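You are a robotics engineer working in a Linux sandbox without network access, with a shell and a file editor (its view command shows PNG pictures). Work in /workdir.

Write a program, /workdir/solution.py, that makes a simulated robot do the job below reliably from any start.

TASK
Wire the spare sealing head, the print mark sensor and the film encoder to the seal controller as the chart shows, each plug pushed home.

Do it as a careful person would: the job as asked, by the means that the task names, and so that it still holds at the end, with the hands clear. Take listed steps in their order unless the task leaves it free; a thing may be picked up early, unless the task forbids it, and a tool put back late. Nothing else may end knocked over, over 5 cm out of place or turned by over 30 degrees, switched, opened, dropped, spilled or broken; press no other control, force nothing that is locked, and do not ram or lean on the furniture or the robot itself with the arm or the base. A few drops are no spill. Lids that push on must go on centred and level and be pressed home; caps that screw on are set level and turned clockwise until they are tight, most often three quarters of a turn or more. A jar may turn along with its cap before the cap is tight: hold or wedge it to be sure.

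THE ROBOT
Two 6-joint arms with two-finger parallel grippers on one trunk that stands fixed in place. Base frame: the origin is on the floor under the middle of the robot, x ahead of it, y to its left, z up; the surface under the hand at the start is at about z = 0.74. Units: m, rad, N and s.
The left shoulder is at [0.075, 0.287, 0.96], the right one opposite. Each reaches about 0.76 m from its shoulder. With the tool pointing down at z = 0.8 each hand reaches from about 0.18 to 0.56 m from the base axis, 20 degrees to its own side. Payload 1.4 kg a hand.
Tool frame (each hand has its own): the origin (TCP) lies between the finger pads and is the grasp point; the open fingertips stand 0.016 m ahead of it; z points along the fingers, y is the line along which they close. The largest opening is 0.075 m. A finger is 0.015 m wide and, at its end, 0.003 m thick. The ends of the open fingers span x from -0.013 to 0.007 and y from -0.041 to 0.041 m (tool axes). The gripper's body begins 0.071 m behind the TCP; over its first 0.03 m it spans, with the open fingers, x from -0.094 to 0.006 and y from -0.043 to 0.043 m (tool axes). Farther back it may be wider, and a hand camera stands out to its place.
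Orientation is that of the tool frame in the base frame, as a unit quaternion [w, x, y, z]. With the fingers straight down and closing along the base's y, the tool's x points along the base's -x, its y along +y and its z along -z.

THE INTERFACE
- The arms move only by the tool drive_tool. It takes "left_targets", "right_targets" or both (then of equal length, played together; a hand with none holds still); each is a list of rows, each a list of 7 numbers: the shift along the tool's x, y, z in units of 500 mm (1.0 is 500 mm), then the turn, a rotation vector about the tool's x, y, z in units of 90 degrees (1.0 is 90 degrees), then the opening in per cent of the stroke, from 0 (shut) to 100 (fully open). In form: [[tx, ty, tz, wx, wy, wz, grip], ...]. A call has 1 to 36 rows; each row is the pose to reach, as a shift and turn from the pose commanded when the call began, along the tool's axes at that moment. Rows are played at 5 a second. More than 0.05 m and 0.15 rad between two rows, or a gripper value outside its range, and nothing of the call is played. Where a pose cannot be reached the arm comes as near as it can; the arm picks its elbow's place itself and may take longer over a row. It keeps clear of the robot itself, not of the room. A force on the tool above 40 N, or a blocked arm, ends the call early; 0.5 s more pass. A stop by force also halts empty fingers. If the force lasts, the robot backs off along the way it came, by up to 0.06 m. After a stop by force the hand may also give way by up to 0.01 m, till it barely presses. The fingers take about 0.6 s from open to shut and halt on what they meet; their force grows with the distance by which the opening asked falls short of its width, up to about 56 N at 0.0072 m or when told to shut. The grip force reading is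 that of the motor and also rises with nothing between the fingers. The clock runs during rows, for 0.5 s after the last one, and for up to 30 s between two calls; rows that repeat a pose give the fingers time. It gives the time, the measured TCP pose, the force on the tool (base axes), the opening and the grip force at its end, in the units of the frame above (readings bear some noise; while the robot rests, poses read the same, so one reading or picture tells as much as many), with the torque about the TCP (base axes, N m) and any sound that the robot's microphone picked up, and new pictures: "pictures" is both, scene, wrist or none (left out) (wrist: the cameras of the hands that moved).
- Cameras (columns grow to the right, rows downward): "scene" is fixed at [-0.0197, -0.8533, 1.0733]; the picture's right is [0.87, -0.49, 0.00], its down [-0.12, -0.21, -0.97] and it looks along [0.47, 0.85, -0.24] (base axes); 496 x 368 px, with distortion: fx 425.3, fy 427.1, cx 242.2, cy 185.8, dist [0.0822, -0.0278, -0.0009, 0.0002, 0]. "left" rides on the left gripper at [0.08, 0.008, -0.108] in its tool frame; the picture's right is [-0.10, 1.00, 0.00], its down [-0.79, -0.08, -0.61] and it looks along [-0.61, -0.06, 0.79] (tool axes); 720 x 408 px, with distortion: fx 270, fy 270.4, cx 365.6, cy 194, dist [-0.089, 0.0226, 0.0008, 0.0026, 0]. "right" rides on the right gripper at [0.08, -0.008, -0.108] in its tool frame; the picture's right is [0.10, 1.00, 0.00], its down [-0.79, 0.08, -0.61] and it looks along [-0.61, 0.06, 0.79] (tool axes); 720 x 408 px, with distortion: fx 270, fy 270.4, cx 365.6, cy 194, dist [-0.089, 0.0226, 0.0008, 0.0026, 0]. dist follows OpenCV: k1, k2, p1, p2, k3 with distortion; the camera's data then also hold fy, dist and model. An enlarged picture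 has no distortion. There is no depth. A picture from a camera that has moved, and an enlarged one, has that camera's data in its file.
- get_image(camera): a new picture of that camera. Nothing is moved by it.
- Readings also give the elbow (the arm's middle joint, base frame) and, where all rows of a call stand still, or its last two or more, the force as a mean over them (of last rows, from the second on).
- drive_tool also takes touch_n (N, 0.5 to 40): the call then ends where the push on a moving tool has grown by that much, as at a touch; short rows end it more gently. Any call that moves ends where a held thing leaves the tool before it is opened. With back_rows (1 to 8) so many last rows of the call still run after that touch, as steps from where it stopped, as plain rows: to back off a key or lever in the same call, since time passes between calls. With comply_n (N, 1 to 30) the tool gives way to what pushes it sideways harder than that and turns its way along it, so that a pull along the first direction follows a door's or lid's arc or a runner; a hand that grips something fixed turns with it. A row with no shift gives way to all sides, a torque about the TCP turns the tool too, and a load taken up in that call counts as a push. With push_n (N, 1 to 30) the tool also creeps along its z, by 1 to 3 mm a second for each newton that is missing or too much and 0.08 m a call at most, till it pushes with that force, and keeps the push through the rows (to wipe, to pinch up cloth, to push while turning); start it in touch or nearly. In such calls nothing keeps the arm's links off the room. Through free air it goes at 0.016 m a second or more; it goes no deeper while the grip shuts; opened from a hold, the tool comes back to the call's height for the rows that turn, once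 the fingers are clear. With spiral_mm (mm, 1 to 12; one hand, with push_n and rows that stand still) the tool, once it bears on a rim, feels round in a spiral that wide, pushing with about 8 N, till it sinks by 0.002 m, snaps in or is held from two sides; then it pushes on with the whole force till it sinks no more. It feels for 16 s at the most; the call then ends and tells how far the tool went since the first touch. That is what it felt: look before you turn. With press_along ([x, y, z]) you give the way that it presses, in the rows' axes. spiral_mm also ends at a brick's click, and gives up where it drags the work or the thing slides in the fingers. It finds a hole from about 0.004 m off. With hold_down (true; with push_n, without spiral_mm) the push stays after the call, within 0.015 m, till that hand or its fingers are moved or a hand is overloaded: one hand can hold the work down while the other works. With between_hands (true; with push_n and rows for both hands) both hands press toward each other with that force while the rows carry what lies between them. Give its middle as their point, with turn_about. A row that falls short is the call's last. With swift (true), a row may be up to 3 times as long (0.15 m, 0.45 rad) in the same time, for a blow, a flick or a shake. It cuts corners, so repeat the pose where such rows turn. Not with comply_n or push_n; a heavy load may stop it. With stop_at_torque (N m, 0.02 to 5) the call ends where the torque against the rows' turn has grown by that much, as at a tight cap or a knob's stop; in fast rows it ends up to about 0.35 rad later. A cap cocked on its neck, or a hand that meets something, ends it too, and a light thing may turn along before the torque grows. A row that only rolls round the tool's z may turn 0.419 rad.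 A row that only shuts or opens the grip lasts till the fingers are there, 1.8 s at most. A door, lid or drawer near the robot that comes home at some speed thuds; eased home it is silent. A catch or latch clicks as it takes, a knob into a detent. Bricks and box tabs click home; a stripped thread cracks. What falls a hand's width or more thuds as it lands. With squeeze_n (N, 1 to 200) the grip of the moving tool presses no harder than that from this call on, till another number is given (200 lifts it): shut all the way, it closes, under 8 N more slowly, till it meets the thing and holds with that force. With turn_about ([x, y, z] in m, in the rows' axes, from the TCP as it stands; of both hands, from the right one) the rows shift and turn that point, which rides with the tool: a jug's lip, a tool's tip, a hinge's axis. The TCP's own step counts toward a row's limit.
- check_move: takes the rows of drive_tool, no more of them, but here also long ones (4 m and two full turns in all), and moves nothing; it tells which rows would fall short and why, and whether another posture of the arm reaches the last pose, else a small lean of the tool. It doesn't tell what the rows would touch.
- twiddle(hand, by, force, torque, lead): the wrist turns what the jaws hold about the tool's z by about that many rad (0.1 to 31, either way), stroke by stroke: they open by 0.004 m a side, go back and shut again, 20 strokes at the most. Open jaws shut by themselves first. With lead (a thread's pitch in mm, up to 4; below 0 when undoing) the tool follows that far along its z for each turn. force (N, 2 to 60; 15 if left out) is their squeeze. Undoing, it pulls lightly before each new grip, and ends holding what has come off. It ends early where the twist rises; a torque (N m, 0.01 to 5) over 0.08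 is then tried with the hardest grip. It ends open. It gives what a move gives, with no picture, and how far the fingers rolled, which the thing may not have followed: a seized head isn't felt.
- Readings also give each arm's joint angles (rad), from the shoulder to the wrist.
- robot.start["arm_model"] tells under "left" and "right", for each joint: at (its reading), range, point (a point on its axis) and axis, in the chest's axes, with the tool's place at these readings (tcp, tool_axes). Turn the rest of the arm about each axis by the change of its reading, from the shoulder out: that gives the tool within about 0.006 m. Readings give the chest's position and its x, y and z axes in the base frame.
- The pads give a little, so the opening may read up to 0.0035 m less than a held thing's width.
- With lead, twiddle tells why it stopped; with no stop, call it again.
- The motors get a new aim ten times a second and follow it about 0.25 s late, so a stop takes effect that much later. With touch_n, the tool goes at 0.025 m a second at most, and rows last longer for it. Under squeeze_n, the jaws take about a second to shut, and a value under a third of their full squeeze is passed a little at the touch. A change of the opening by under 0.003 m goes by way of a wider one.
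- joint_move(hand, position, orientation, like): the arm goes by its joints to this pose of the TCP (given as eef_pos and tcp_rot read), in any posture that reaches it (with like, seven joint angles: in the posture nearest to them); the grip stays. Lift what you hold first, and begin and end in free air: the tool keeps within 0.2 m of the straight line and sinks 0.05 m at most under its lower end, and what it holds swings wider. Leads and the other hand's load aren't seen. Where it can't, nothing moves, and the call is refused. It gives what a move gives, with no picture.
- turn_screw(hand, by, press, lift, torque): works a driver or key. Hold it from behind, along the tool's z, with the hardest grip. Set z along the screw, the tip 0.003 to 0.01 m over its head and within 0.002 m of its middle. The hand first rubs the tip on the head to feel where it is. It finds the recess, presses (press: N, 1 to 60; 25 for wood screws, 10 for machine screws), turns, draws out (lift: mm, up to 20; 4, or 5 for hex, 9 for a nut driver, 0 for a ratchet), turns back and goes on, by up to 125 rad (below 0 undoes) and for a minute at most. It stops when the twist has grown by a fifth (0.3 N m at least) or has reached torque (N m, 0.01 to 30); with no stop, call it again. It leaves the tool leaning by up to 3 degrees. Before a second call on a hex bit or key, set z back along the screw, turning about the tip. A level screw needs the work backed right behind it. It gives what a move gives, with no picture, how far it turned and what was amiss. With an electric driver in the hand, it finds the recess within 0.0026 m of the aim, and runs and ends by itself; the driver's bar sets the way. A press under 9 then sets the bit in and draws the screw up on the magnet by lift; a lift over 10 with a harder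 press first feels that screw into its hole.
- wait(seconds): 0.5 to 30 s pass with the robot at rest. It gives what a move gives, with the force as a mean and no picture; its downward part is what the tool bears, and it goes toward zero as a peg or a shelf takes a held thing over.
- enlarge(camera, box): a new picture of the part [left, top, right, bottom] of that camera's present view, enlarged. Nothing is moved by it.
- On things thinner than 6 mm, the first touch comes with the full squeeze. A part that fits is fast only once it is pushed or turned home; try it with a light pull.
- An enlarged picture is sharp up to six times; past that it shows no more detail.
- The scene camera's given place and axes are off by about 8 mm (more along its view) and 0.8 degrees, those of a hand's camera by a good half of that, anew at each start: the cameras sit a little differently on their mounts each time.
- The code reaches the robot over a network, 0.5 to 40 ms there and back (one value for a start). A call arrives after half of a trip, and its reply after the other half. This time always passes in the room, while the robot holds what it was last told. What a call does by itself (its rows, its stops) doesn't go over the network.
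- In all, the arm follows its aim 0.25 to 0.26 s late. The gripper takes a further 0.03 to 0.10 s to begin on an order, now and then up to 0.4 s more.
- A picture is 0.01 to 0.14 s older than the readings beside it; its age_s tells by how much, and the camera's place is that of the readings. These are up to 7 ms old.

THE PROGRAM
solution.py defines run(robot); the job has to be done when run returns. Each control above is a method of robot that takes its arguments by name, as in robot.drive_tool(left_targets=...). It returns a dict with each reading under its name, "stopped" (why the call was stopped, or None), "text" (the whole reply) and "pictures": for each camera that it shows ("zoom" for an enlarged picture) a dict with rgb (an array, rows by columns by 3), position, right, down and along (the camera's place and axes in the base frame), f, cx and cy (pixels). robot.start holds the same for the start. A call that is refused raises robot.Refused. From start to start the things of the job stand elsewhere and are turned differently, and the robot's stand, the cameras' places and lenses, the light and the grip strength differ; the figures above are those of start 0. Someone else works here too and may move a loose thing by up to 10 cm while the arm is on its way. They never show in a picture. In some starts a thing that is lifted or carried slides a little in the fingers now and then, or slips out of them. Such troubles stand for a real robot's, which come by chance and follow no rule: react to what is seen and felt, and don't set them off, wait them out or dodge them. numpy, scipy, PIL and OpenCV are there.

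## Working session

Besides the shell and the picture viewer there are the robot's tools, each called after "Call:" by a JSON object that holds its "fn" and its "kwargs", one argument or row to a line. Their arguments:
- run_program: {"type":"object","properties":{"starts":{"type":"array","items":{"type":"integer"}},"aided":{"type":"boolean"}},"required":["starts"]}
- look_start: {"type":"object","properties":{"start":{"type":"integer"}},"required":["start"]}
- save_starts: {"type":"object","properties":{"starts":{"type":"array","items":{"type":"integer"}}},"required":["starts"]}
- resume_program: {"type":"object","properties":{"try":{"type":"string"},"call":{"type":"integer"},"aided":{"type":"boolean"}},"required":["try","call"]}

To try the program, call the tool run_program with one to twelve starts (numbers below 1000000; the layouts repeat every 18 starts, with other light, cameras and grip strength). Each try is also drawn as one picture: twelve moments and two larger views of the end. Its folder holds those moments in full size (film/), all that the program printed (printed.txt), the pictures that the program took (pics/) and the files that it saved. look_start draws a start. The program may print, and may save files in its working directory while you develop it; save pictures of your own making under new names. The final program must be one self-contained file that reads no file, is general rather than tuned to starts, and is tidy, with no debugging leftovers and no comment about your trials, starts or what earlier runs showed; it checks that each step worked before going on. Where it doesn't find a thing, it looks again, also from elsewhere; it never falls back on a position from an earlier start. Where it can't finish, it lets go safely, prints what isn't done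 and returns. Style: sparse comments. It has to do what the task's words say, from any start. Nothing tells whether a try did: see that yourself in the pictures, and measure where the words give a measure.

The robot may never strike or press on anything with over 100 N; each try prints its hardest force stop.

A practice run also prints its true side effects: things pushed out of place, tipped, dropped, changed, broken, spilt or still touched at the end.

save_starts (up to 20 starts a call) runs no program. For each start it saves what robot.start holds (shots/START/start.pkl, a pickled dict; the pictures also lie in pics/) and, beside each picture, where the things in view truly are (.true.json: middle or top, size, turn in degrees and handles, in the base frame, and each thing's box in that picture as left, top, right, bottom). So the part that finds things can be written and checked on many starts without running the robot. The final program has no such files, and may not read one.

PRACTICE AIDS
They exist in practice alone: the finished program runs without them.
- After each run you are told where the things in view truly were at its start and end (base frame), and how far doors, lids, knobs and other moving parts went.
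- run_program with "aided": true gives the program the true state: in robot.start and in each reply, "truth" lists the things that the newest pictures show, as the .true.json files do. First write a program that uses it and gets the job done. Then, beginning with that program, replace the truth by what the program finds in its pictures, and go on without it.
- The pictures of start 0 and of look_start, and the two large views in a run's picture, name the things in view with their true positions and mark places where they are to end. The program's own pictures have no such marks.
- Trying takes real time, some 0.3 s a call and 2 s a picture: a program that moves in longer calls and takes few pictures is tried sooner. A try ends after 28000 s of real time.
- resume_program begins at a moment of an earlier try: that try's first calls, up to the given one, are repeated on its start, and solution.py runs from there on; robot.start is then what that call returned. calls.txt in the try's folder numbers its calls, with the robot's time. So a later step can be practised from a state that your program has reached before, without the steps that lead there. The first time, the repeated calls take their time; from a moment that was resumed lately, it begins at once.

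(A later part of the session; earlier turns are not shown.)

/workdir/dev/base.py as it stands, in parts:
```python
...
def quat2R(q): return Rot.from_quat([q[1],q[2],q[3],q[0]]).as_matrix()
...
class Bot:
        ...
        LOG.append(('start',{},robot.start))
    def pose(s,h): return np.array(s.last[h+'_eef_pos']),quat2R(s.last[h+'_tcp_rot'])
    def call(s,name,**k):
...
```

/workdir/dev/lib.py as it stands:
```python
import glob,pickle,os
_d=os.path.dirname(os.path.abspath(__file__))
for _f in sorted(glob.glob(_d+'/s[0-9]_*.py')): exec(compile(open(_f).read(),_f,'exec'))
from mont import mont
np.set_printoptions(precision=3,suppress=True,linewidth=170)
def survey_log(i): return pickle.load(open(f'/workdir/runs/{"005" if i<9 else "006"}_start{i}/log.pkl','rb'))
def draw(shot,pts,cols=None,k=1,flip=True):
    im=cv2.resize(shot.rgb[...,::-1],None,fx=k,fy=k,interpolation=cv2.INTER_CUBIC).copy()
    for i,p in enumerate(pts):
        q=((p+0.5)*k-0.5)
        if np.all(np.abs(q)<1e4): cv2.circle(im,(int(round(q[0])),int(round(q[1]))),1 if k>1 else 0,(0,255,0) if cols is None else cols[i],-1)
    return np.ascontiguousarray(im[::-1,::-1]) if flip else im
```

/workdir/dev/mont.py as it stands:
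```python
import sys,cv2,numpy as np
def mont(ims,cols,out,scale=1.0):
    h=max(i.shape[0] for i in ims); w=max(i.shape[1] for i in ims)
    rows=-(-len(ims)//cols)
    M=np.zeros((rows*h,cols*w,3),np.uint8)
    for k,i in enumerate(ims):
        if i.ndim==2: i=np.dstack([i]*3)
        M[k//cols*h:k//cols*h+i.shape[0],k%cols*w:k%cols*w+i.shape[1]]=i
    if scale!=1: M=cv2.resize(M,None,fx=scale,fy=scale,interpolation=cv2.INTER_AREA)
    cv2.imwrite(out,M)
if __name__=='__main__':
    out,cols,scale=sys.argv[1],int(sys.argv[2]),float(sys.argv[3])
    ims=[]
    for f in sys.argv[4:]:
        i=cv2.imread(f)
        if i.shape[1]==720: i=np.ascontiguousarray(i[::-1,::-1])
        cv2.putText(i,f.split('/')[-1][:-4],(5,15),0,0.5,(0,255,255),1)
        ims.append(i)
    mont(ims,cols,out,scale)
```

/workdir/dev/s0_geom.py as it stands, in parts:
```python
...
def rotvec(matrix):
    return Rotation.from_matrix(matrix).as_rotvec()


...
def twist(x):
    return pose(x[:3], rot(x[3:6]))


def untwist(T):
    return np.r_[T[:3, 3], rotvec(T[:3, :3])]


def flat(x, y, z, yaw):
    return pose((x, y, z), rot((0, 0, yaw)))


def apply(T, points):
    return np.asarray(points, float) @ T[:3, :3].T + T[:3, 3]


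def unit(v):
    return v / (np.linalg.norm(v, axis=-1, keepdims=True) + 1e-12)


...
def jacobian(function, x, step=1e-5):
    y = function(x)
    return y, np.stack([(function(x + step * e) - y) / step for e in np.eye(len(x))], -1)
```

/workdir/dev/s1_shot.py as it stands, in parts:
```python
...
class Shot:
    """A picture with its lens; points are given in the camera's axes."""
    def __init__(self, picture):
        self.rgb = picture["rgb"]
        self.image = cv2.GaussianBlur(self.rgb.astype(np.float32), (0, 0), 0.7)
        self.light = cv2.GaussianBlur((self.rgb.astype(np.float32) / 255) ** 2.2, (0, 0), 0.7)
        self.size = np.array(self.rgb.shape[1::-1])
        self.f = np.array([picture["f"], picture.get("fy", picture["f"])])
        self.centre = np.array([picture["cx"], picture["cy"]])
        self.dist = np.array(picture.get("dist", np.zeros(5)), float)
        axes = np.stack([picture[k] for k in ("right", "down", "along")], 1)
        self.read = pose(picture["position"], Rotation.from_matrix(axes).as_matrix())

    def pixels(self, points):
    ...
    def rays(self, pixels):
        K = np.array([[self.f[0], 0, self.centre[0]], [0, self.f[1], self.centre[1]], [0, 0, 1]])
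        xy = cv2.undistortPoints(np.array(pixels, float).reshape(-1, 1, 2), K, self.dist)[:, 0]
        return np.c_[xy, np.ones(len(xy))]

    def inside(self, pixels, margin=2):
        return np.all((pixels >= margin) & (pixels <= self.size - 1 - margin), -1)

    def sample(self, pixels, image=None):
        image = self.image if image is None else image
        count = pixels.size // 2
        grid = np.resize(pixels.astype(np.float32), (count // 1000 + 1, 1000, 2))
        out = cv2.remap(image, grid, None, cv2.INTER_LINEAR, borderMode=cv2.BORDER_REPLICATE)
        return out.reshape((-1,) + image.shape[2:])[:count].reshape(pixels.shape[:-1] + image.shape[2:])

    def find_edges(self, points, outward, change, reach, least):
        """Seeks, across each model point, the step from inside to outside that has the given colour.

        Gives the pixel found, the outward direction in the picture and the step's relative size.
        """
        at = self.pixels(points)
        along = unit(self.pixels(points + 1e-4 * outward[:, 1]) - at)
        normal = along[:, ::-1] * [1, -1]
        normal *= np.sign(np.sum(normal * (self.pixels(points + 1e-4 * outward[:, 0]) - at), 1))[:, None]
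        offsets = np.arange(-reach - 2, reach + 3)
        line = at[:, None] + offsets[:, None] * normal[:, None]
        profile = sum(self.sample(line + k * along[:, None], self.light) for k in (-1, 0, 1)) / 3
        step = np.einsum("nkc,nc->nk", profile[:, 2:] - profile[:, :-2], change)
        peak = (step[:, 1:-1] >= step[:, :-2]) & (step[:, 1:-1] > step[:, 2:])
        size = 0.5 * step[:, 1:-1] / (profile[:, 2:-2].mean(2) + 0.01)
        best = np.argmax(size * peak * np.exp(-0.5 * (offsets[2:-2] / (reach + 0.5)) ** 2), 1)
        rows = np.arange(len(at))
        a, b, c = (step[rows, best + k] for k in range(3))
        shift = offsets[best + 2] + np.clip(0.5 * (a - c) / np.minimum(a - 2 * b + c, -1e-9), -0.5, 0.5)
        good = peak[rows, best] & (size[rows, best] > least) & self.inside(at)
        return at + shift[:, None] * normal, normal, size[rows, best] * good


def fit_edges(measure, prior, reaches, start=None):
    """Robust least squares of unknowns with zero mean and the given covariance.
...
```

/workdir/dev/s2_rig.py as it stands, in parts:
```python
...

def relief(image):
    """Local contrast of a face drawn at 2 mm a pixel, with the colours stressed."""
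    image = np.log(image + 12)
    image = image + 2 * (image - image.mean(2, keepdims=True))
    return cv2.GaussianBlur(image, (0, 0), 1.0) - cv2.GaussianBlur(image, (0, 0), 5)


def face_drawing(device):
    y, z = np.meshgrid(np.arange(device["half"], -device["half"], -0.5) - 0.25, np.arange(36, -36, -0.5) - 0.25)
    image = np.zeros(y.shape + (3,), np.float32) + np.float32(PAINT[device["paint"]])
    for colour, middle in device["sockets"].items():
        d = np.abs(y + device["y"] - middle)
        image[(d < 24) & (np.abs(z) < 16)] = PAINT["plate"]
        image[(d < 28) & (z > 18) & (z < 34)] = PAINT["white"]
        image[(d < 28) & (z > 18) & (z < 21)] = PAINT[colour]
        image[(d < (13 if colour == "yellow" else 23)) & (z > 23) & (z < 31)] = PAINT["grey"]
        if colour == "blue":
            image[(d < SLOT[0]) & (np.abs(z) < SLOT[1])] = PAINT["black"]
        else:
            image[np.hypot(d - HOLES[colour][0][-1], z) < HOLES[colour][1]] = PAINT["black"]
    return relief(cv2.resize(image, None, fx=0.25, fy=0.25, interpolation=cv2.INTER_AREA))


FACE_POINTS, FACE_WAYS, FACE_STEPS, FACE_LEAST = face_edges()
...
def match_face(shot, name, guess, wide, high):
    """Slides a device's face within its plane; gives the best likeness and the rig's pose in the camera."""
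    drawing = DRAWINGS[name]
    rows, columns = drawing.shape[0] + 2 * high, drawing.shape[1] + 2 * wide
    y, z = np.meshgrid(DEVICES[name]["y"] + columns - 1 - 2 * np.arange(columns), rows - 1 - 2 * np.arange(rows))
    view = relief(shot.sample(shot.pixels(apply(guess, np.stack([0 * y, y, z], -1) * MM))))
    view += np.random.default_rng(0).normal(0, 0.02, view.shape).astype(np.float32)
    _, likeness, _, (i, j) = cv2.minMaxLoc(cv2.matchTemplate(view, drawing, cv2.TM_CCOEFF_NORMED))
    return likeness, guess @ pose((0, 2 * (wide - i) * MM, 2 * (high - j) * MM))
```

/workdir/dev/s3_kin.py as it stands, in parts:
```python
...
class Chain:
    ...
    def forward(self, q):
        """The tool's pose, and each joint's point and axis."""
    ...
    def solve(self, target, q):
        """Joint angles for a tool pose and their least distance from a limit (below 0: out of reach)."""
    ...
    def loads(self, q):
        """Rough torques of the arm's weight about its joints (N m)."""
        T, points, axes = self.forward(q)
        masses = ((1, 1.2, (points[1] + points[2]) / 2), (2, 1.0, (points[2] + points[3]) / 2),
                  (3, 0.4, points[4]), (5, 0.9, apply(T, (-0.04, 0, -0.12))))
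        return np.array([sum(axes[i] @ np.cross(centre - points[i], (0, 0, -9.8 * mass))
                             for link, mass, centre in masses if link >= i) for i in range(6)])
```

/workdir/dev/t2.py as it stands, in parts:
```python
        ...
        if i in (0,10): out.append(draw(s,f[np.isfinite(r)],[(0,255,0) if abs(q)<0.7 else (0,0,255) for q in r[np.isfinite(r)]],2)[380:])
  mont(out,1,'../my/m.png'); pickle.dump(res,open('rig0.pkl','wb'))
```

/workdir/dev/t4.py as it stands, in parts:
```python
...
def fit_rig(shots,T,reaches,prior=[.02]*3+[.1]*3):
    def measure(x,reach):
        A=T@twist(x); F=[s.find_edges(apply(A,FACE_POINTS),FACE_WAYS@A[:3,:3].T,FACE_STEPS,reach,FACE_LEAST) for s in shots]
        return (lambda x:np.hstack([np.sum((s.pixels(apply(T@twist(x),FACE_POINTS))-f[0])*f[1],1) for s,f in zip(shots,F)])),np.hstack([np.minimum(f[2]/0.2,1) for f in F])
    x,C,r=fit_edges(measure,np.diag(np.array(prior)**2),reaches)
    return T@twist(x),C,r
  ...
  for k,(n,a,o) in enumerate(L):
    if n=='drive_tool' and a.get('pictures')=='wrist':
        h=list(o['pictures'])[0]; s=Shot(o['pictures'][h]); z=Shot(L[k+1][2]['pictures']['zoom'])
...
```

```bash
cd /workdir/dev; cat > t5.py <<'EOF'
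from lib import *
from base import quat2R
from scipy.optimize import least_squares
canv=np.full((900,1400,3),255,np.uint8); M={h:[] for h in HANDS}; curves=[]
for i in range(18):
    L=survey_log(i)
    for j,h in enumerate(HANDS):
        o=L[1][2]; tool=pose(o[h+'_eef_pos'],quat2R(o[h+'_tcp_rot'])); s=Shot(L[2+j][2]['pictures']['zoom']); mount=inv(tool)@s.read; M[h].append(untwist(mount))
        w=o[h+'_width']/2
        g=s.image.max(2); tips3=np.array([[0.006,sg*(w+0.0015),0.016] for sg in (-1,1)])
        u0=s.pixels(apply(inv(mount),tips3))
        dark=np.percentile(g[-40:],20); thr=0.5*(dark+np.median(g[:150]))
        m=cv2.morphologyEx((g<thr).astype('u1'),cv2.MORPH_OPEN,np.ones((3,3)))
        n,lab=cv2.connectedComponents(m); tips=[];cs=[]
        for k in range(2):
            l=lab[int(u0[k,1]+120),int(u0[k,0]+(-40,40)[k])]
            ys,xs=np.nonzero(lab==l); top=ys<=ys.min()+2; tips.append((xs[top].mean(),ys.min()-0.5))
            cs.append(max(cv2.findContours((lab==l).astype('u1'),0,1)[0],key=len)[:,0])
        tips=np.array(tips)
        f=lambda x:np.r_[(s.pixels(apply(inv(pose(x[:3])@mount@pose(turn=rot((0,0,x[3])))),tips3))-tips).ravel()]
        r=least_squares(f,np.zeros(4)); print(i,h,r.x[:3]*1e3,r.x[3]/DEG)
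        if np.abs(r.x[:3]).max()>0.012 or abs(r.x[3])>2*DEG: continue
        T=pose(r.x[:3])@mount@pose(turn=rot((0,0,r.x[3])))
        for k,c in enumerate(cs):
            c=c[s.inside(c,3)]; d=s.rays(c)@T[:3,:3].T; sg=(-1,1)[k]
            P=T[:3,3]+d*((0.006-T[0,3])/d[:,0])[:,None]; Q=T[:3,3]+d*((sg*w-T[1,3])/d[:,1])[:,None]
            col=(255,0,0) if (k==0)==(h=='left') else (0,0,255)
            for p,q in zip(P,Q):
                a=(sg*p[1]-w)*1e3
                cv2.circle(canv,(int(150+a*12),int(800-(16-p[2]*1e3)*12)),0,col)
                if a<0: cv2.circle(canv,(int(800-q[0]*1e3*12),int(800-(16-q[2]*1e3)*12)),0,col)
for a in range(-10,40,5):
    for z in range(0,70,5): cv2.circle(canv,(150+a*12,800-z*12),2,(0,150,0),-1); cv2.circle(canv,(800+a*12,800-z*12),2,(0,150,0),-1)
cv2.imwrite('../my/m.png',canv)
for h in HANDS: print(h,repr(np.round(np.mean(M[h],0),4).tolist()),np.std(M[h],0)*1e3)
EOF
python3 t5.py | paste - - | cut -c1-150
```

```text
0 left [ 0.944 -0.526  6.136] -0.030983759539439597	0 right [-12.219   5.427  20.166] -0.6627595299583056
1 left [-6.929 -0.953 -1.564] 8.790526717605115	1 right [ 29.737 -19.914 -57.552] -4.548069208969714
2 left [-3.455  1.677 12.599] 0.302382428057011	2 right [-2.371  2.34   2.994] -0.15123572413965342
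3 left [-4.711  4.965  0.049] 0.3099730158482882	3 right [  23.962  -29.157 -112.733] 48.73720694319063
4 left [ 1.669 -1.634 -3.104] -0.08634761427521387	4 right [-3.451  3.594  5.105] 0.08796147682710506
5 left [ 2.065 -2.172  3.657] 0.36301806173494816	5 right [1.761 2.318 2.745] 0.16257644926558518
6 left [-6.312  2.58  -3.639] -0.05087633545191212	6 right [-2.879  1.073  8.57 ] 0.14897167582177817
7 left [-1.133  1.831  5.49 ] 0.5669458056753589	7 right [ 2.831 -2.268 -0.816] -0.21715988639497977
8 left [-7.56  -0.498  8.503] 0.4708800046482138	8 right [-0.634 -4.413  1.65 ] -0.41197088534355275
9 left [-2.366  1.03   2.876] -0.2327368183887982	9 right [-1.758  2.804 -2.124] 0.21066490520622314
10 left [ 7.881 -0.431 -3.845] -0.315371618403315	10 right [-1.833  0.879 -0.566] -0.05173977547962263
11 left [-9.651 -4.717  0.245] -0.6452775149436412	11 right [-4.459 -2.16   5.125] -0.10526961109310042
12 left [-0.462 -2.316  3.789] 0.17023450400531426	12 right [-1.831  1.277 -2.983] -0.1422710815663748
13 left [-6.27  -3.209 10.327] 0.21495538024793936	13 right [-4.601 -0.841  3.141] -0.046647951593873534
14 left [-6.966  2.506  4.939] 0.9207255303175684	14 right [-6.921 -0.562 -0.621] 0.1803914163121177
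15 left [-0.41   7.831  0.385] -0.11864586599046625	15 right [-7.672 -2.125  4.1  ] -0.023864686003097293
16 left [  1.782   0.292 -12.512] -0.4155891475411122	16 right [ 2.894 -1.388  2.459] 0.44525809746699363
17 left [-1.188  1.394  2.511] 0.15983867633851984	17 right [ 5.299 -4.218  2.695] 0.29731461812352955
left [0.08, 0.0077, -0.1077, -0.4961, -0.5479, 1.6017] [0.897 0.693 0.567 1.591 1.437 1.547]	right [0.0798, -0.0078, -0.1077, -0.5332, -0.4837, 1.415]
```

View /workdir/my/m.png

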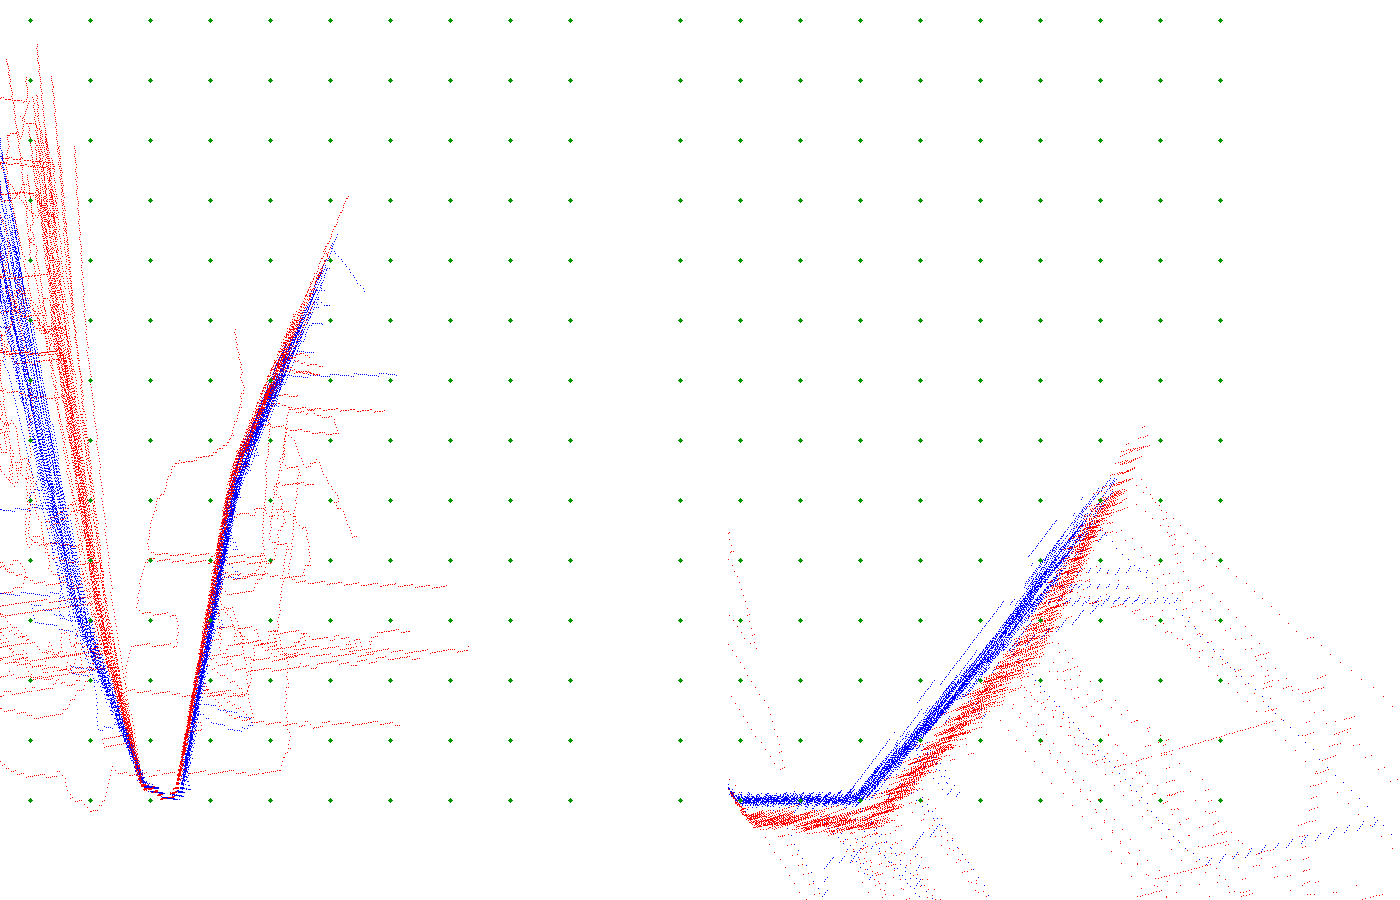

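```bash
cd /workdir/dev; cat > t6.py <<'EOF'
from lib import *
from base import quat2R
for h in HANDS:
  M=[];D=[]
  for i in range(18):
    L=survey_log(i); j=HANDS.index(h)
    ms=[]
    for o in (L[0][2],L[1][2],L[4][2]):
        tool=pose(o[h+'_eef_pos'],quat2R(o[h+'_tcp_rot'])); s=Shot(o['pictures'][h]); ms.append(untwist(inv(tool)@s.read))
    M.append(ms); D.append(untwist(inv(s.read)@Shot(L[5+j][2]['pictures']['zoom']).read))
  M=np.array(M); print(h,M.mean((0,1)).round(5).tolist(),'\n within',M.std(1).mean(0)*1e3,'between',M.mean(1).std(0)*1e3,'\n zoom-wide',np.abs(D).mean(0)*1e3,np.abs(D).max(0)*1e3)
EOF
python3 t6.py
```

```text
left [0.07987, 0.00778, -0.1078, -0.4961, -0.54741, 1.60147] 
 within [0.132 0.132 0.192 0.762 0.743 0.573] between [0.829 0.637 0.533 1.204 1.01  1.287] 
 zoom-wide [0.03  0.012 0.024 0.056 0.119 0.046] [0.444 0.214 0.421 0.824 1.574 0.594]
right [0.0798, -0.00781, -0.10775, -0.53328, -0.48377, 1.41522] 
 within [0.139 0.128 0.151 0.552 0.771 0.569] between [0.174 0.258 0.125 1.085 1.194 1.078] 
 zoom-wide [0.018 0.007 0.011 0.039 0.054 0.019] [0.315 0.095 0.172 0.143 0.791 0.176]
```

```bash
cd /workdir/dev; cat > t7.py <<'EOF'
from lib import *
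from base import quat2R
par=dict(d=0,t0=2.6,t1=7.1,t2=14.5,x0=-6,x1=-25,h0=0,d1=0)
def outline(p,w):
    segs=[((6,p['t0'],1.5),(6,p['t1'],25),10,(0,1,0)),((6,p['t1']+0.6,28),(6,p['t2'],42),6,(0,1,0)),((6,0.9,0),(6,2.0,0),4,(0,0,1)),
          ((3,p['d'],p['h0']),(-3,p['d'],p['h0']),5,(0,0,1)),((p['x0']-1.5,p['d'],2),(p['x1'],p['d']+p['d1'],25),12,(-1,0,0.7))]
    P=[];D=[]
    for sg in (-1,1):
        for a,b,n,out in segs:
            f=lambda q:np.array([q[0],sg*(w*500+q[1]),16-q[2]])*MM
            a,b=f(a),f(b)
            for t in np.linspace(0,1,n): P.append(a+t*(b-a)); D.append([unit(np.array(out)*[1,sg,1.]),unit(b-a)])
    return np.array(P),np.array(D)
views=[]
for i in range(18):
    L=survey_log(i)
    for j,h in enumerate(HANDS):
        o=L[1][2]; tool=pose(o[h+'_eef_pos'],quat2R(o[h+'_tcp_rot'])); s=Shot(L[2+j][2]['pictures']['zoom']); mount=inv(tool)@s.read; w=o[h+'_width']
        pic=dict(o['pictures'][h]); pic['rgb']=np.maximum(np.maximum(pic['rgb'],L[4][2]['pictures'][h]['rgb']),L[0][2]['pictures'][h]['rgb']); ws=Shot(pic)
        P,D=outline(par,w); g=np.log(ws.image.mean(2)+20)
        rng=np.random.default_rng(0); ax=np.arange(-16,17,1.0)*MM
        G=np.stack(np.meshgrid(ax,ax,ax[::2]),-1).reshape(-1,3)
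        T=inv(mount); C=apply(T,P); u=ws.pixels(C); al=unit(ws.pixels(C+1e-4*D[:,1]@T[:3,:3].T)-u); n=al[:,::-1]*[1,-1]; n*=np.sign(np.sum(n*(ws.pixels(C+1e-4*D[:,0]@T[:3,:3].T)-u),1))[:,None]
        U=ws.pixels(C[None]+G[:,None]); sc=np.minimum(ws.sample(U+1.5*n,g)-ws.sample(U-1.5*n,g),0.6).mean(1)
        T=pose(G[sc.argmax()])@T
        views.append([s,T,w,inv(mount),i,h,sc.max()])
names=list(par)
prior=np.diag(1/np.array([.01]*3+[.008]*3)**2)
for it in range(6):
    H=np.eye(len(names))*1e-1; g=np.zeros(len(names)); rms=[]
    for v in views:
        s,T,w=v[:3]; P,D=outline(par,w); dP=[]
        for n in names: q=dict(par); q[n]+=0.01; dP.append((outline(q,w)[0]-P)/0.01)
        f,n,sz=s.find_edges(apply(T,P),D@T[:3,:3].T,np.ones((len(P),3))/3**.5,5 if it<2 else 3,0.1)
        r,J=jacobian(lambda x:np.sum((s.pixels(apply(T@twist(x),P))-f)*n,1),np.zeros(6))
        Jp=np.stack([(np.sum((s.pixels(apply(T,P+0.01*d))-f)*n,1)-r)/0.01 for d in dP],1)
        wt=np.minimum(sz/0.25,1)/(1+(r/(3 if it<2 else 1))**2)**2; rms.append(np.median(abs(r[wt>0])))
        J=np.c_[J,Jp]; A=J.T@(J*wt[:,None]); b=J.T@(wt*r); A[:6,:6]+=prior; b[:6]+=prior@untwist(inv(v[3])@T)
        Ai=np.linalg.inv(A[:6,:6]); H+=A[6:,6:]-A[6:,:6]@Ai@A[:6,6:]; g+=b[6:]-A[6:,:6]@Ai@b[:6]; v[7:]=[(Ai,A[:6,6:],b[:6])]
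    H[1,1]+=1e8
    d=-np.linalg.solve(H,g)
    for n,e in zip(names,d): par[n]+=e
    for v in views: Ai,B,b=v[7]; v[1]=v[1]@twist(-Ai@(b+B@d))
    print(np.round(np.percentile(rms,[50,100]),2),{k:round(float(x),2) for k,x in par.items()})
X=np.array([untwist(inv(v[1])@v[3]) for v in views]); X2=np.array([np.r_[inv(v[1])[:3,3]-inv(v[3])[:3,3]] for v in views]); print(X.mean(0)*1e3,X.std(0)*1e3,X2.mean(0)*1e3,X2.std(0)*1e3,min(v[6] for v in views))
mont([draw(v[0],v[0].pixels(apply(v[1],outline(par,v[2])[0])),k=2)[:600] for v in views[:2]],1,'../my/m.png')
EOF
python3 t7.py
```

```text
[1.89 3.39] {'d': -0.48, 't0': 2.6, 't1': 6.86, 't2': 13.58, 'x0': -5.52, 'x1': -27.88, 'h0': 0.19, 'd1': 0.58}
[0.31 0.71] {'d': -0.45, 't0': 2.6, 't1': 6.76, 't2': 13.33, 'x0': -5.55, 'x1': -28.66, 'h0': 0.2, 'd1': 0.69}
[0.17 0.3 ] {'d': -0.44, 't0': 2.6, 't1': 6.78, 't2': 13.39, 'x0': -5.53, 'x1': -28.79, 'h0': 0.18, 'd1': 0.69}
[0.16 0.25] {'d': -0.44, 't0': 2.6, 't1': 6.77, 't2': 13.4, 'x0': -5.49, 'x1': -28.94, 'h0': 0.17, 'd1': 0.7}
[0.16 0.24] {'d': -0.44, 't0': 2.6, 't1': 6.77, 't2': 13.4, 'x0': -5.46, 'x1': -29.03, 'h0': 0.17, 'd1': 0.71}
[0.16 0.25] {'d': -0.44, 't0': 2.6, 't1': 6.77, 't2': 13.4, 'x0': -5.44, 'x1': -29.07, 'h0': 0.17, 'd1': 0.71}
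[-1.45   0.402  1.719 -1.674  3.369 -0.492] [4.065 3.064 4.325 3.865 4.015 5.132] [-1.815  0.181  1.449] [4.017 2.878 4.278] 0.5240058
```

View /workdir/my/m.png

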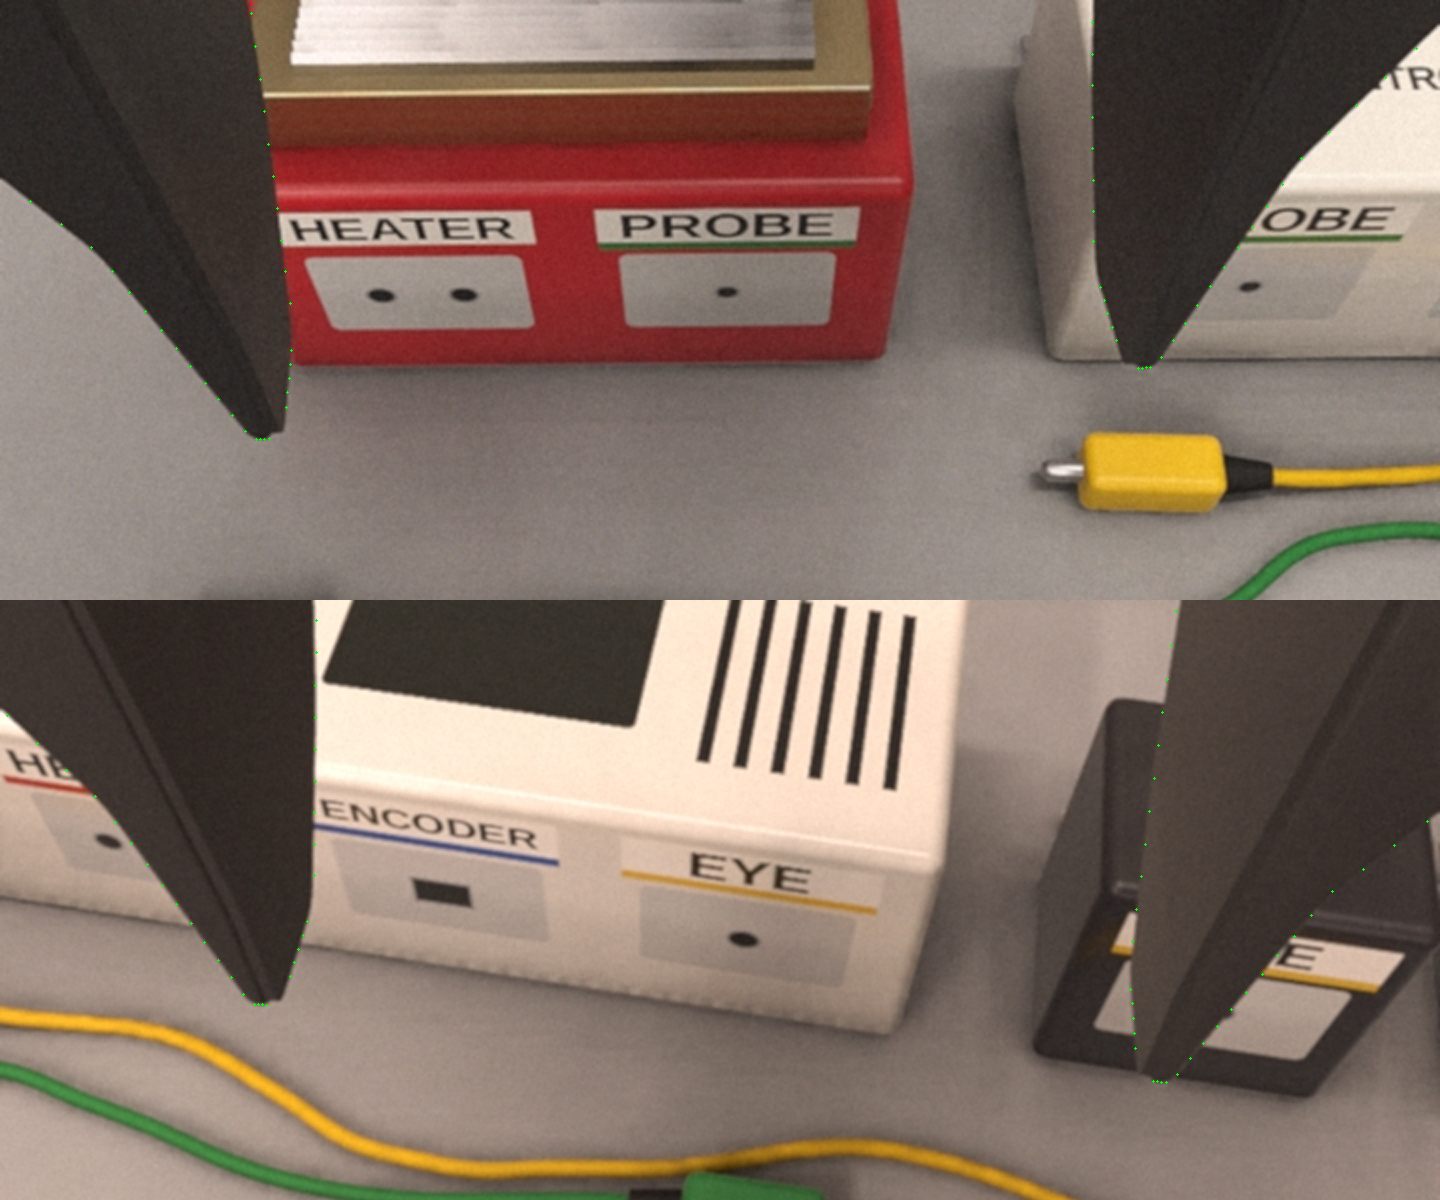

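```bash
cd /workdir/dev; sed -i 's/t0=2.6,t1=7.1,t2=14.5/t0=3.1,t1=7.3,t2=14.0/; s/((6,0.9,0),(6,2.0,0)/((6,1.4,0),(6,2.5,0)/' t7.py; python3 t7.py | tail -2
cat > s4_fingers.py <<'EOF'


# ---------------------------------------------------------------- the fingers in the picture

def on_finger(points, side, width):
    """Tool coordinates of (x, thickness, height over the tip) in mm."""
    x, thickness, height = np.array(points, float).T
    return np.stack([x * MM, side * (width / 2 + thickness * MM), (16 - height) * MM], -1)


def finger_edges(width):
    lines = (((6, 3.1, 1.5), (6, 7.3, 25), 10, (0, 1, 0)), ((6, 7.9, 28), (6, 14, 42), 6, (0, 1, 0)),
             ((6, 1.4, 0), (6, 2.5, 0), 4, (0, 0, 1)), ((3, 0, 0.2), (-3, 0, 0.2), 5, (0, 0, 1)),
             ((-7, 0, 2), (-29, 0.7, 25), 12, (-1, 0, 0.7)))
    points, ways = [], []
    for side in (-1, 1):
        for a, b, count, outward in lines:
            line = on_finger(np.linspace(a, b, count), side, width)
            points.append(line)
            ways += [[unit(np.multiply(outward, (1.0, side, 1))), unit(line[1] - line[0])]] * count
    return np.vstack(points), np.array(ways)


FINGER = ((0, -6, 3.1), (26, -30, 7.5), (44, -46, 15), (87, -94, 40))


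def gripper_parts(width):
    """Convex pieces of the gripper in the tool's frame."""
    parts = [np.array([(x, y, z) for x in (-0.094, 0.008) for y in (-0.052, 0.052) for z in (-0.068, -0.1)])]
    for side in (-1, 1):
        for pair in zip(FINGER, FINGER[1:]):
            corners = [(x, t, h) for h, front, thick in pair for x, t in ((6, 0), (6, thick), (front, 0), (front, 3))]
            parts.append(on_finger(corners, side, width))
    return parts


def cover(shot, parts, grow):
    """A mask of convex parts given in the camera's axes."""
    mask = np.zeros(shot.rgb.shape[:2], np.uint8)
    for corners in parts:
        dense = (corners[:, None] + corners[None]).reshape(-1, 3) / 2
        dense = dense[dense[:, 2] > 0.02]
        if len(dense) > 2:
            cv2.fillConvexPoly(mask, cv2.convexHull(np.clip(shot.pixels(dense), -9e3, 9e3).astype(np.int32)), 1)
    return cv2.dilate(mask, np.ones((2 * grow + 1,) * 2, np.uint8))


def find_mount(wide, close, given, width):
    """The camera's true pose on the tool, from the fingers' outline; None if that is not seen."""
    points, ways = finger_edges(width)
    tool = inv(given)
    seen, turned = apply(tool, points), ways @ tool[:3, :3].T
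    brighter = np.full((len(points), 3), 3 ** -0.5)
    normal = wide.find_edges(seen, turned, brighter, 1, 0)[1]
    steps = np.arange(-18, 19) * MM
    shifts = np.stack(np.meshgrid(steps[3:-3], steps[3:-3], steps[::2]), -1).reshape(-1, 3)
    at, grey = wide.pixels(seen + shifts[:, None]), np.log(wide.image.mean(2) + 20)
    contrast = np.minimum(wide.sample(at + 1.5 * normal, grey) - wide.sample(at - 1.5 * normal, grey), 0.6)
    start = np.r_[shifts[contrast.mean(1).argmax()] @ tool[:3, :3], 0, 0, 0]

    def measure(x, reach):
        T = tool @ twist(x)
        found, across, size = close.find_edges(apply(T, points), ways @ T[:3, :3].T, brighter, reach, 0.1)
        return (lambda x: np.sum((close.pixels(apply(tool @ twist(x), points)) - found) * across, 1),
                np.minimum(size / 0.25, 1))

    x, _, misses = fit_edges(measure, np.diag([0.006 ** 2] * 3 + [0.006 ** 2] * 3), (6, 4, 3, 2), start)
    if min(np.mean(np.abs(half) < 0.7) for half in np.split(misses, 2)) < 0.55:
        return None
    return inv(tool @ twist(x))
EOF
python3 - <<'EOF'
s=open('s1_shot.py').read()
s=s.replace("""        axes = np.stack""","""        self.hidden = np.zeros(self.rgb.shape[:2], np.uint8)
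        axes = np.stack""")
s=s.replace("""> least) & self.inside(at)""","""> least) & self.inside(at) & (self.sample(at, self.hidden) == 0)""")
open('s1_shot.py','w').write(s)
s=open('s2_rig.py').read()
s=s.replace("""    view = relief(shot.sample(shot.pixels(apply(guess, np.stack([0 * y, y, z], -1) * MM))))
""","""    at = shot.pixels(apply(guess, np.stack([0 * y, y, z], -1) * MM))
    view = relief(shot.sample(at), shot.inside(at) & (shot.sample(at, shot.hidden) == 0))
""")
s=s.replace('''def relief(image):
    """Local contrast of a face drawn at 2 mm a pixel, with the colours stressed."""
    image = np.log(image + 12)
    image = image + 2 * (image - image.mean(2, keepdims=True))
    return cv2.GaussianBlur(image, (0, 0), 1.0) - cv2.GaussianBlur(image, (0, 0), 5)
''','''def relief(image, valid):
    """Local contrast of a face drawn at 2 mm a pixel, with the colours stressed."""
    image, valid = np.log(image + 12), valid.astype(np.float32)
    image = (image + 2 * (image - image.mean(2, keepdims=True))) * valid[..., None]
    fine, coarse = (cv2.GaussianBlur(image, (0, 0), s) / (cv2.GaussianBlur(valid, (0, 0), s)[..., None] + 1e-4)
                    for s in (1, 5))
    return (fine - coarse) * valid[..., None]
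''')
s=s.replace("""    return relief(cv2.resize(image, None, fx=0.25, fy=0.25, interpolation=cv2.INTER_AREA))""","""    image = cv2.resize(image, None, fx=0.25, fy=0.25, interpolation=cv2.INTER_AREA)
    return relief(image, np.ones(image.shape[:2]))""")
open('s2_rig.py','w').write(s)
EOF
cat > t8.py <<'EOF'
from lib import *
from base import quat2R
from t4 import fit_rig
L=survey_log(0); mounts={}
for j,h in enumerate(HANDS):
    o=L[1][2]; tool=pose(o[h+'_eef_pos'],quat2R(o[h+'_tcp_rot'])); w=Shot(o['pictures'][h]); given=inv(tool)@w.read
    mounts[h]=(given,find_mount(w,Shot(L[2+j][2]['pictures']['zoom']),given,o[h+'_width'])); print(untwist(inv(given)@mounts[h][1])*1e3)
L=pickle.load(open('../runs/004_start0/log.pkl','rb'))
st=L[0][2]; data={h:[] for h in HANDS}; out=[]
rig=flat(0.46,-0.063,0.776,-3.5*DEG)
for k,(n,a,o) in enumerate(L):
    if n=='drive_tool' and a.get('pictures')=='wrist':
        h=list(o['pictures'])[0]; s=Shot(o['pictures'][h]); z=Shot(L[k+1][2]['pictures']['zoom'])
        for q in (s,z): q.hidden=cover(q,[apply(inv(mounts[h][1]),p) for p in gripper_parts(o[h+'_width'])],3)
        y=(inv(rig)@s.read)[1,3]; name='head' if y>0.17 else 'controller' if y>-0.17 else 'sensor'
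        m=max((match_face(s,name,inv(s.read)@rig@flat(dx,y,0,yaw*DEG)@pose((0,-y,0)),20,15) for dx in (-0.02,-0.01,0,0.01,0.02) for yaw in (-4,-2,0,2,4)),key=lambda m:m[0])
        best=None
        for rr in ((5,3,2),(9,7,5,4,3,2,2)):
            T,C,r=fit_rig([s],m[1],rr); T,C,r=fit_rig([s,z],T,(3,2,2))
            if best is None or (abs(r)<0.5).sum()>(abs(best[1])<0.5).sum(): best=T,r
        T,r=best
        W=s.read@T
        print(h,'%.2f'%m[0],(abs(r)<0.5).sum(),np.isfinite(r).sum(),W[:3,3],np.round(rotvec(W[:3,:3])/DEG,1))
        if (abs(r)<0.5).sum()>0.75*np.isfinite(r).sum(): data[h].append((np.array(o[h+'_joint angles'])[JOINTS],s.read@inv(mounts[h][0]),inv(T)@inv(mounts[h][1])))
        if len(out)<2: im=draw(s,s.pixels(apply(T,FACE_POINTS)),flip=False); im[s.hidden>0,0]=160; out.append(im[::-1,::-1])
pickle.dump((st['arm_model'],data),open('cal0.pkl','wb')); mont(out,2,'../my/m.png')
EOF
python3 t8.py
```

```text
[0.14 0.21] {'d': 0.03, 't0': 3.1, 't1': 7.27, 't2': 13.81, 'x0': -5.62, 'x1': -29.14, 'h0': 0.14, 'd1': 0.69}
[-0.551  0.402  0.216 -1.707  2.66  -0.532] [4.113 3.118 4.373 3.873 4.111 5.206] [-0.84   0.175  0.002] [4.062 2.924 4.319] 0.5319453
[-0.946 -4.166  2.999  1.969  2.803 -0.674]Traceback (most recent call last):
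  File "/workdir/dev/t8.py", line 7, in <module>
    mounts[h]=(given,find_mount(w,Shot(L[2+j][2]['pictures']['zoom']),given,o[h+'_width'])); print(untwist(inv(given)@mounts[h][1])*1e3)
                                                                                                           ~~~~~~~~~~^~~~~~~~~~~~~
ValueError: matmul: Input operand 1 does not have enough dimensions (has 0, gufunc core with signature (n?,k),(k,m?)->(n?,m?) requires 1)
```

View /workdir/my/m.png

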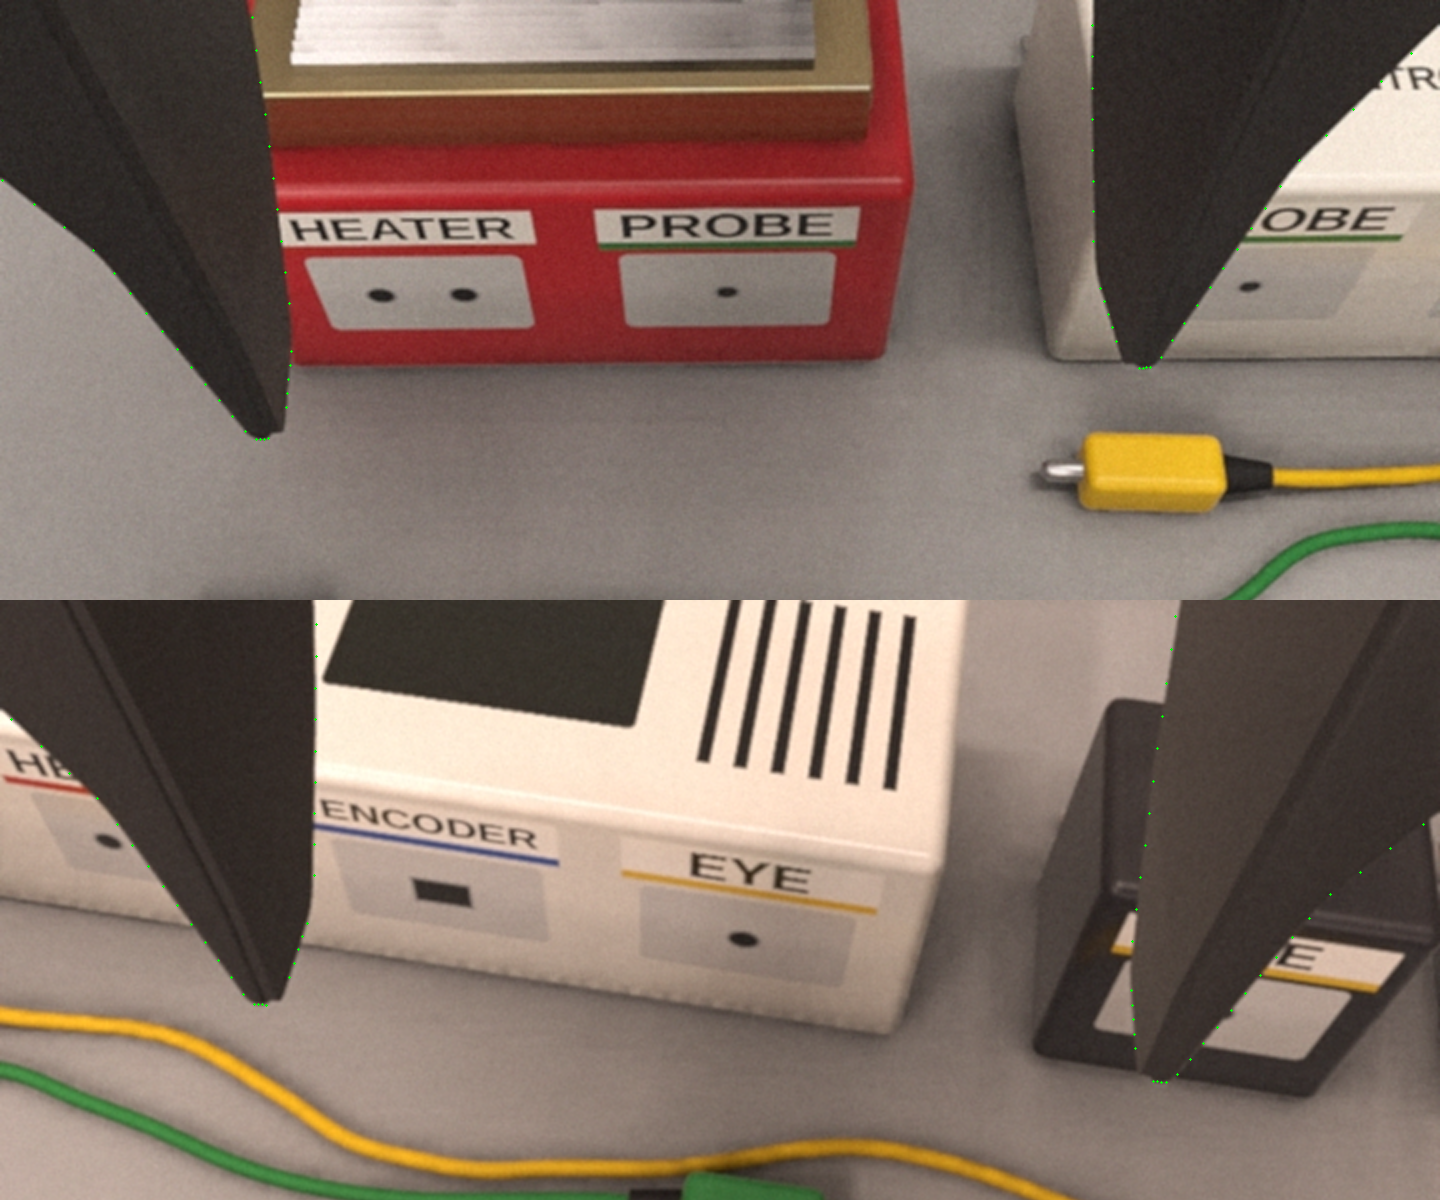

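```bash
cd /workdir/dev; sed -i 's/(6, 14, 42), 6/(6, 13.8, 42), 6/' s4_fingers.py; python3 - <<'EOF'
s=open('t8.py').read()
s=s.replace("w=Shot(o['pictures'][h]);","w=Shot(dict(o['pictures'][h],rgb=np.max([L[k][2]['pictures'][h]['rgb'] for k in (0,1,4)],0)));")
open('t8.py','w').write(s)
EOF
python3 t8.py; cat > t9.py <<'EOF'
from lib import *
from scipy.optimize import least_squares
am,data=pickle.load(open('cal0.pkl','rb'))
ch={h:Chain(am[h],pose((0,0,0.96))) for h in HANDS}
def bend(c,q,d):
    return c.forward(q+d)[0]@inv(c.forward(q)[0])
for useC in (0,1):
    def f(x,show=False):
        rig=flat(x[0],x[1],0.776,x[2]); R=[]
        for j,h in enumerate(HANDS):
            p=x[3+15*j:18+15*j]
            for q,read,meas in data[h]:
                d=p[:6]+useC*p[6:12]*ch[h].loads(q)
                e=untwist(inv(bend(ch[h],q,d)@read@pose(turn=rot(p[12:15])))@rig@meas)
                if show:
                    T,pts,ax=ch[h].forward(q); J=np.r_[T[:3,:3].T@np.cross(ax,T[:3,3]-pts).T,T[:3,:3].T@ax.T]
                    print(h[0],np.round(e[:3]*1e3,1),np.round(e[3:]/DEG,2),'joint',np.round(np.linalg.solve(J,e)/DEG,2))
                R.append(e/([.001]*3+[.005]*3))
            R.append(p/([.04]*6+[.01]*6+[.005]*3))
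        return np.hstack(R)
    s=least_squares(f,np.r_[0.46,-0.06,-0.05,np.zeros(30)],loss='soft_l1'); print(s.cost,s.x[:3]); print(s.x[3:].reshape(2,-1)/DEG)
f(s.x,True); print(ch['left'].loads(data['left'][0][0]))
EOF
python3 t9.py
```

```text
[-0.845 -3.96   2.993  3.419  2.138 -0.884]Traceback (most recent call last):
  File "/workdir/dev/t8.py", line 7, in <module>
    mounts[h]=(given,find_mount(w,Shot(L[2+j][2]['pictures']['zoom']),given,o[h+'_width'])); print(untwist(inv(given)@mounts[h][1])*1e3)
                                                                                                           ~~~~~~~~~~^~~~~~~~~~~~~
ValueError: matmul: Input operand 1 does not have enough dimensions (has 0, gufunc core with signature (n?,k),(k,m?)->(n?,m?) requires 1)
Traceback (most recent call last):
  File "/workdir/dev/t9.py", line 21, in <module>
    s=least_squares(f,np.r_[0.46,-0.06,-0.05,np.zeros(30)],loss='soft_l1'); print(s.cost,s.x[:3]); print(s.x[3:].reshape(2,-1)/DEG)
  File "/workdir/dev/t9.py", line 12, in f
    for q,read,meas in data[h]:
        ^^^^^^^^^^^
ValueError: too many values to unpack (expected 3)
```

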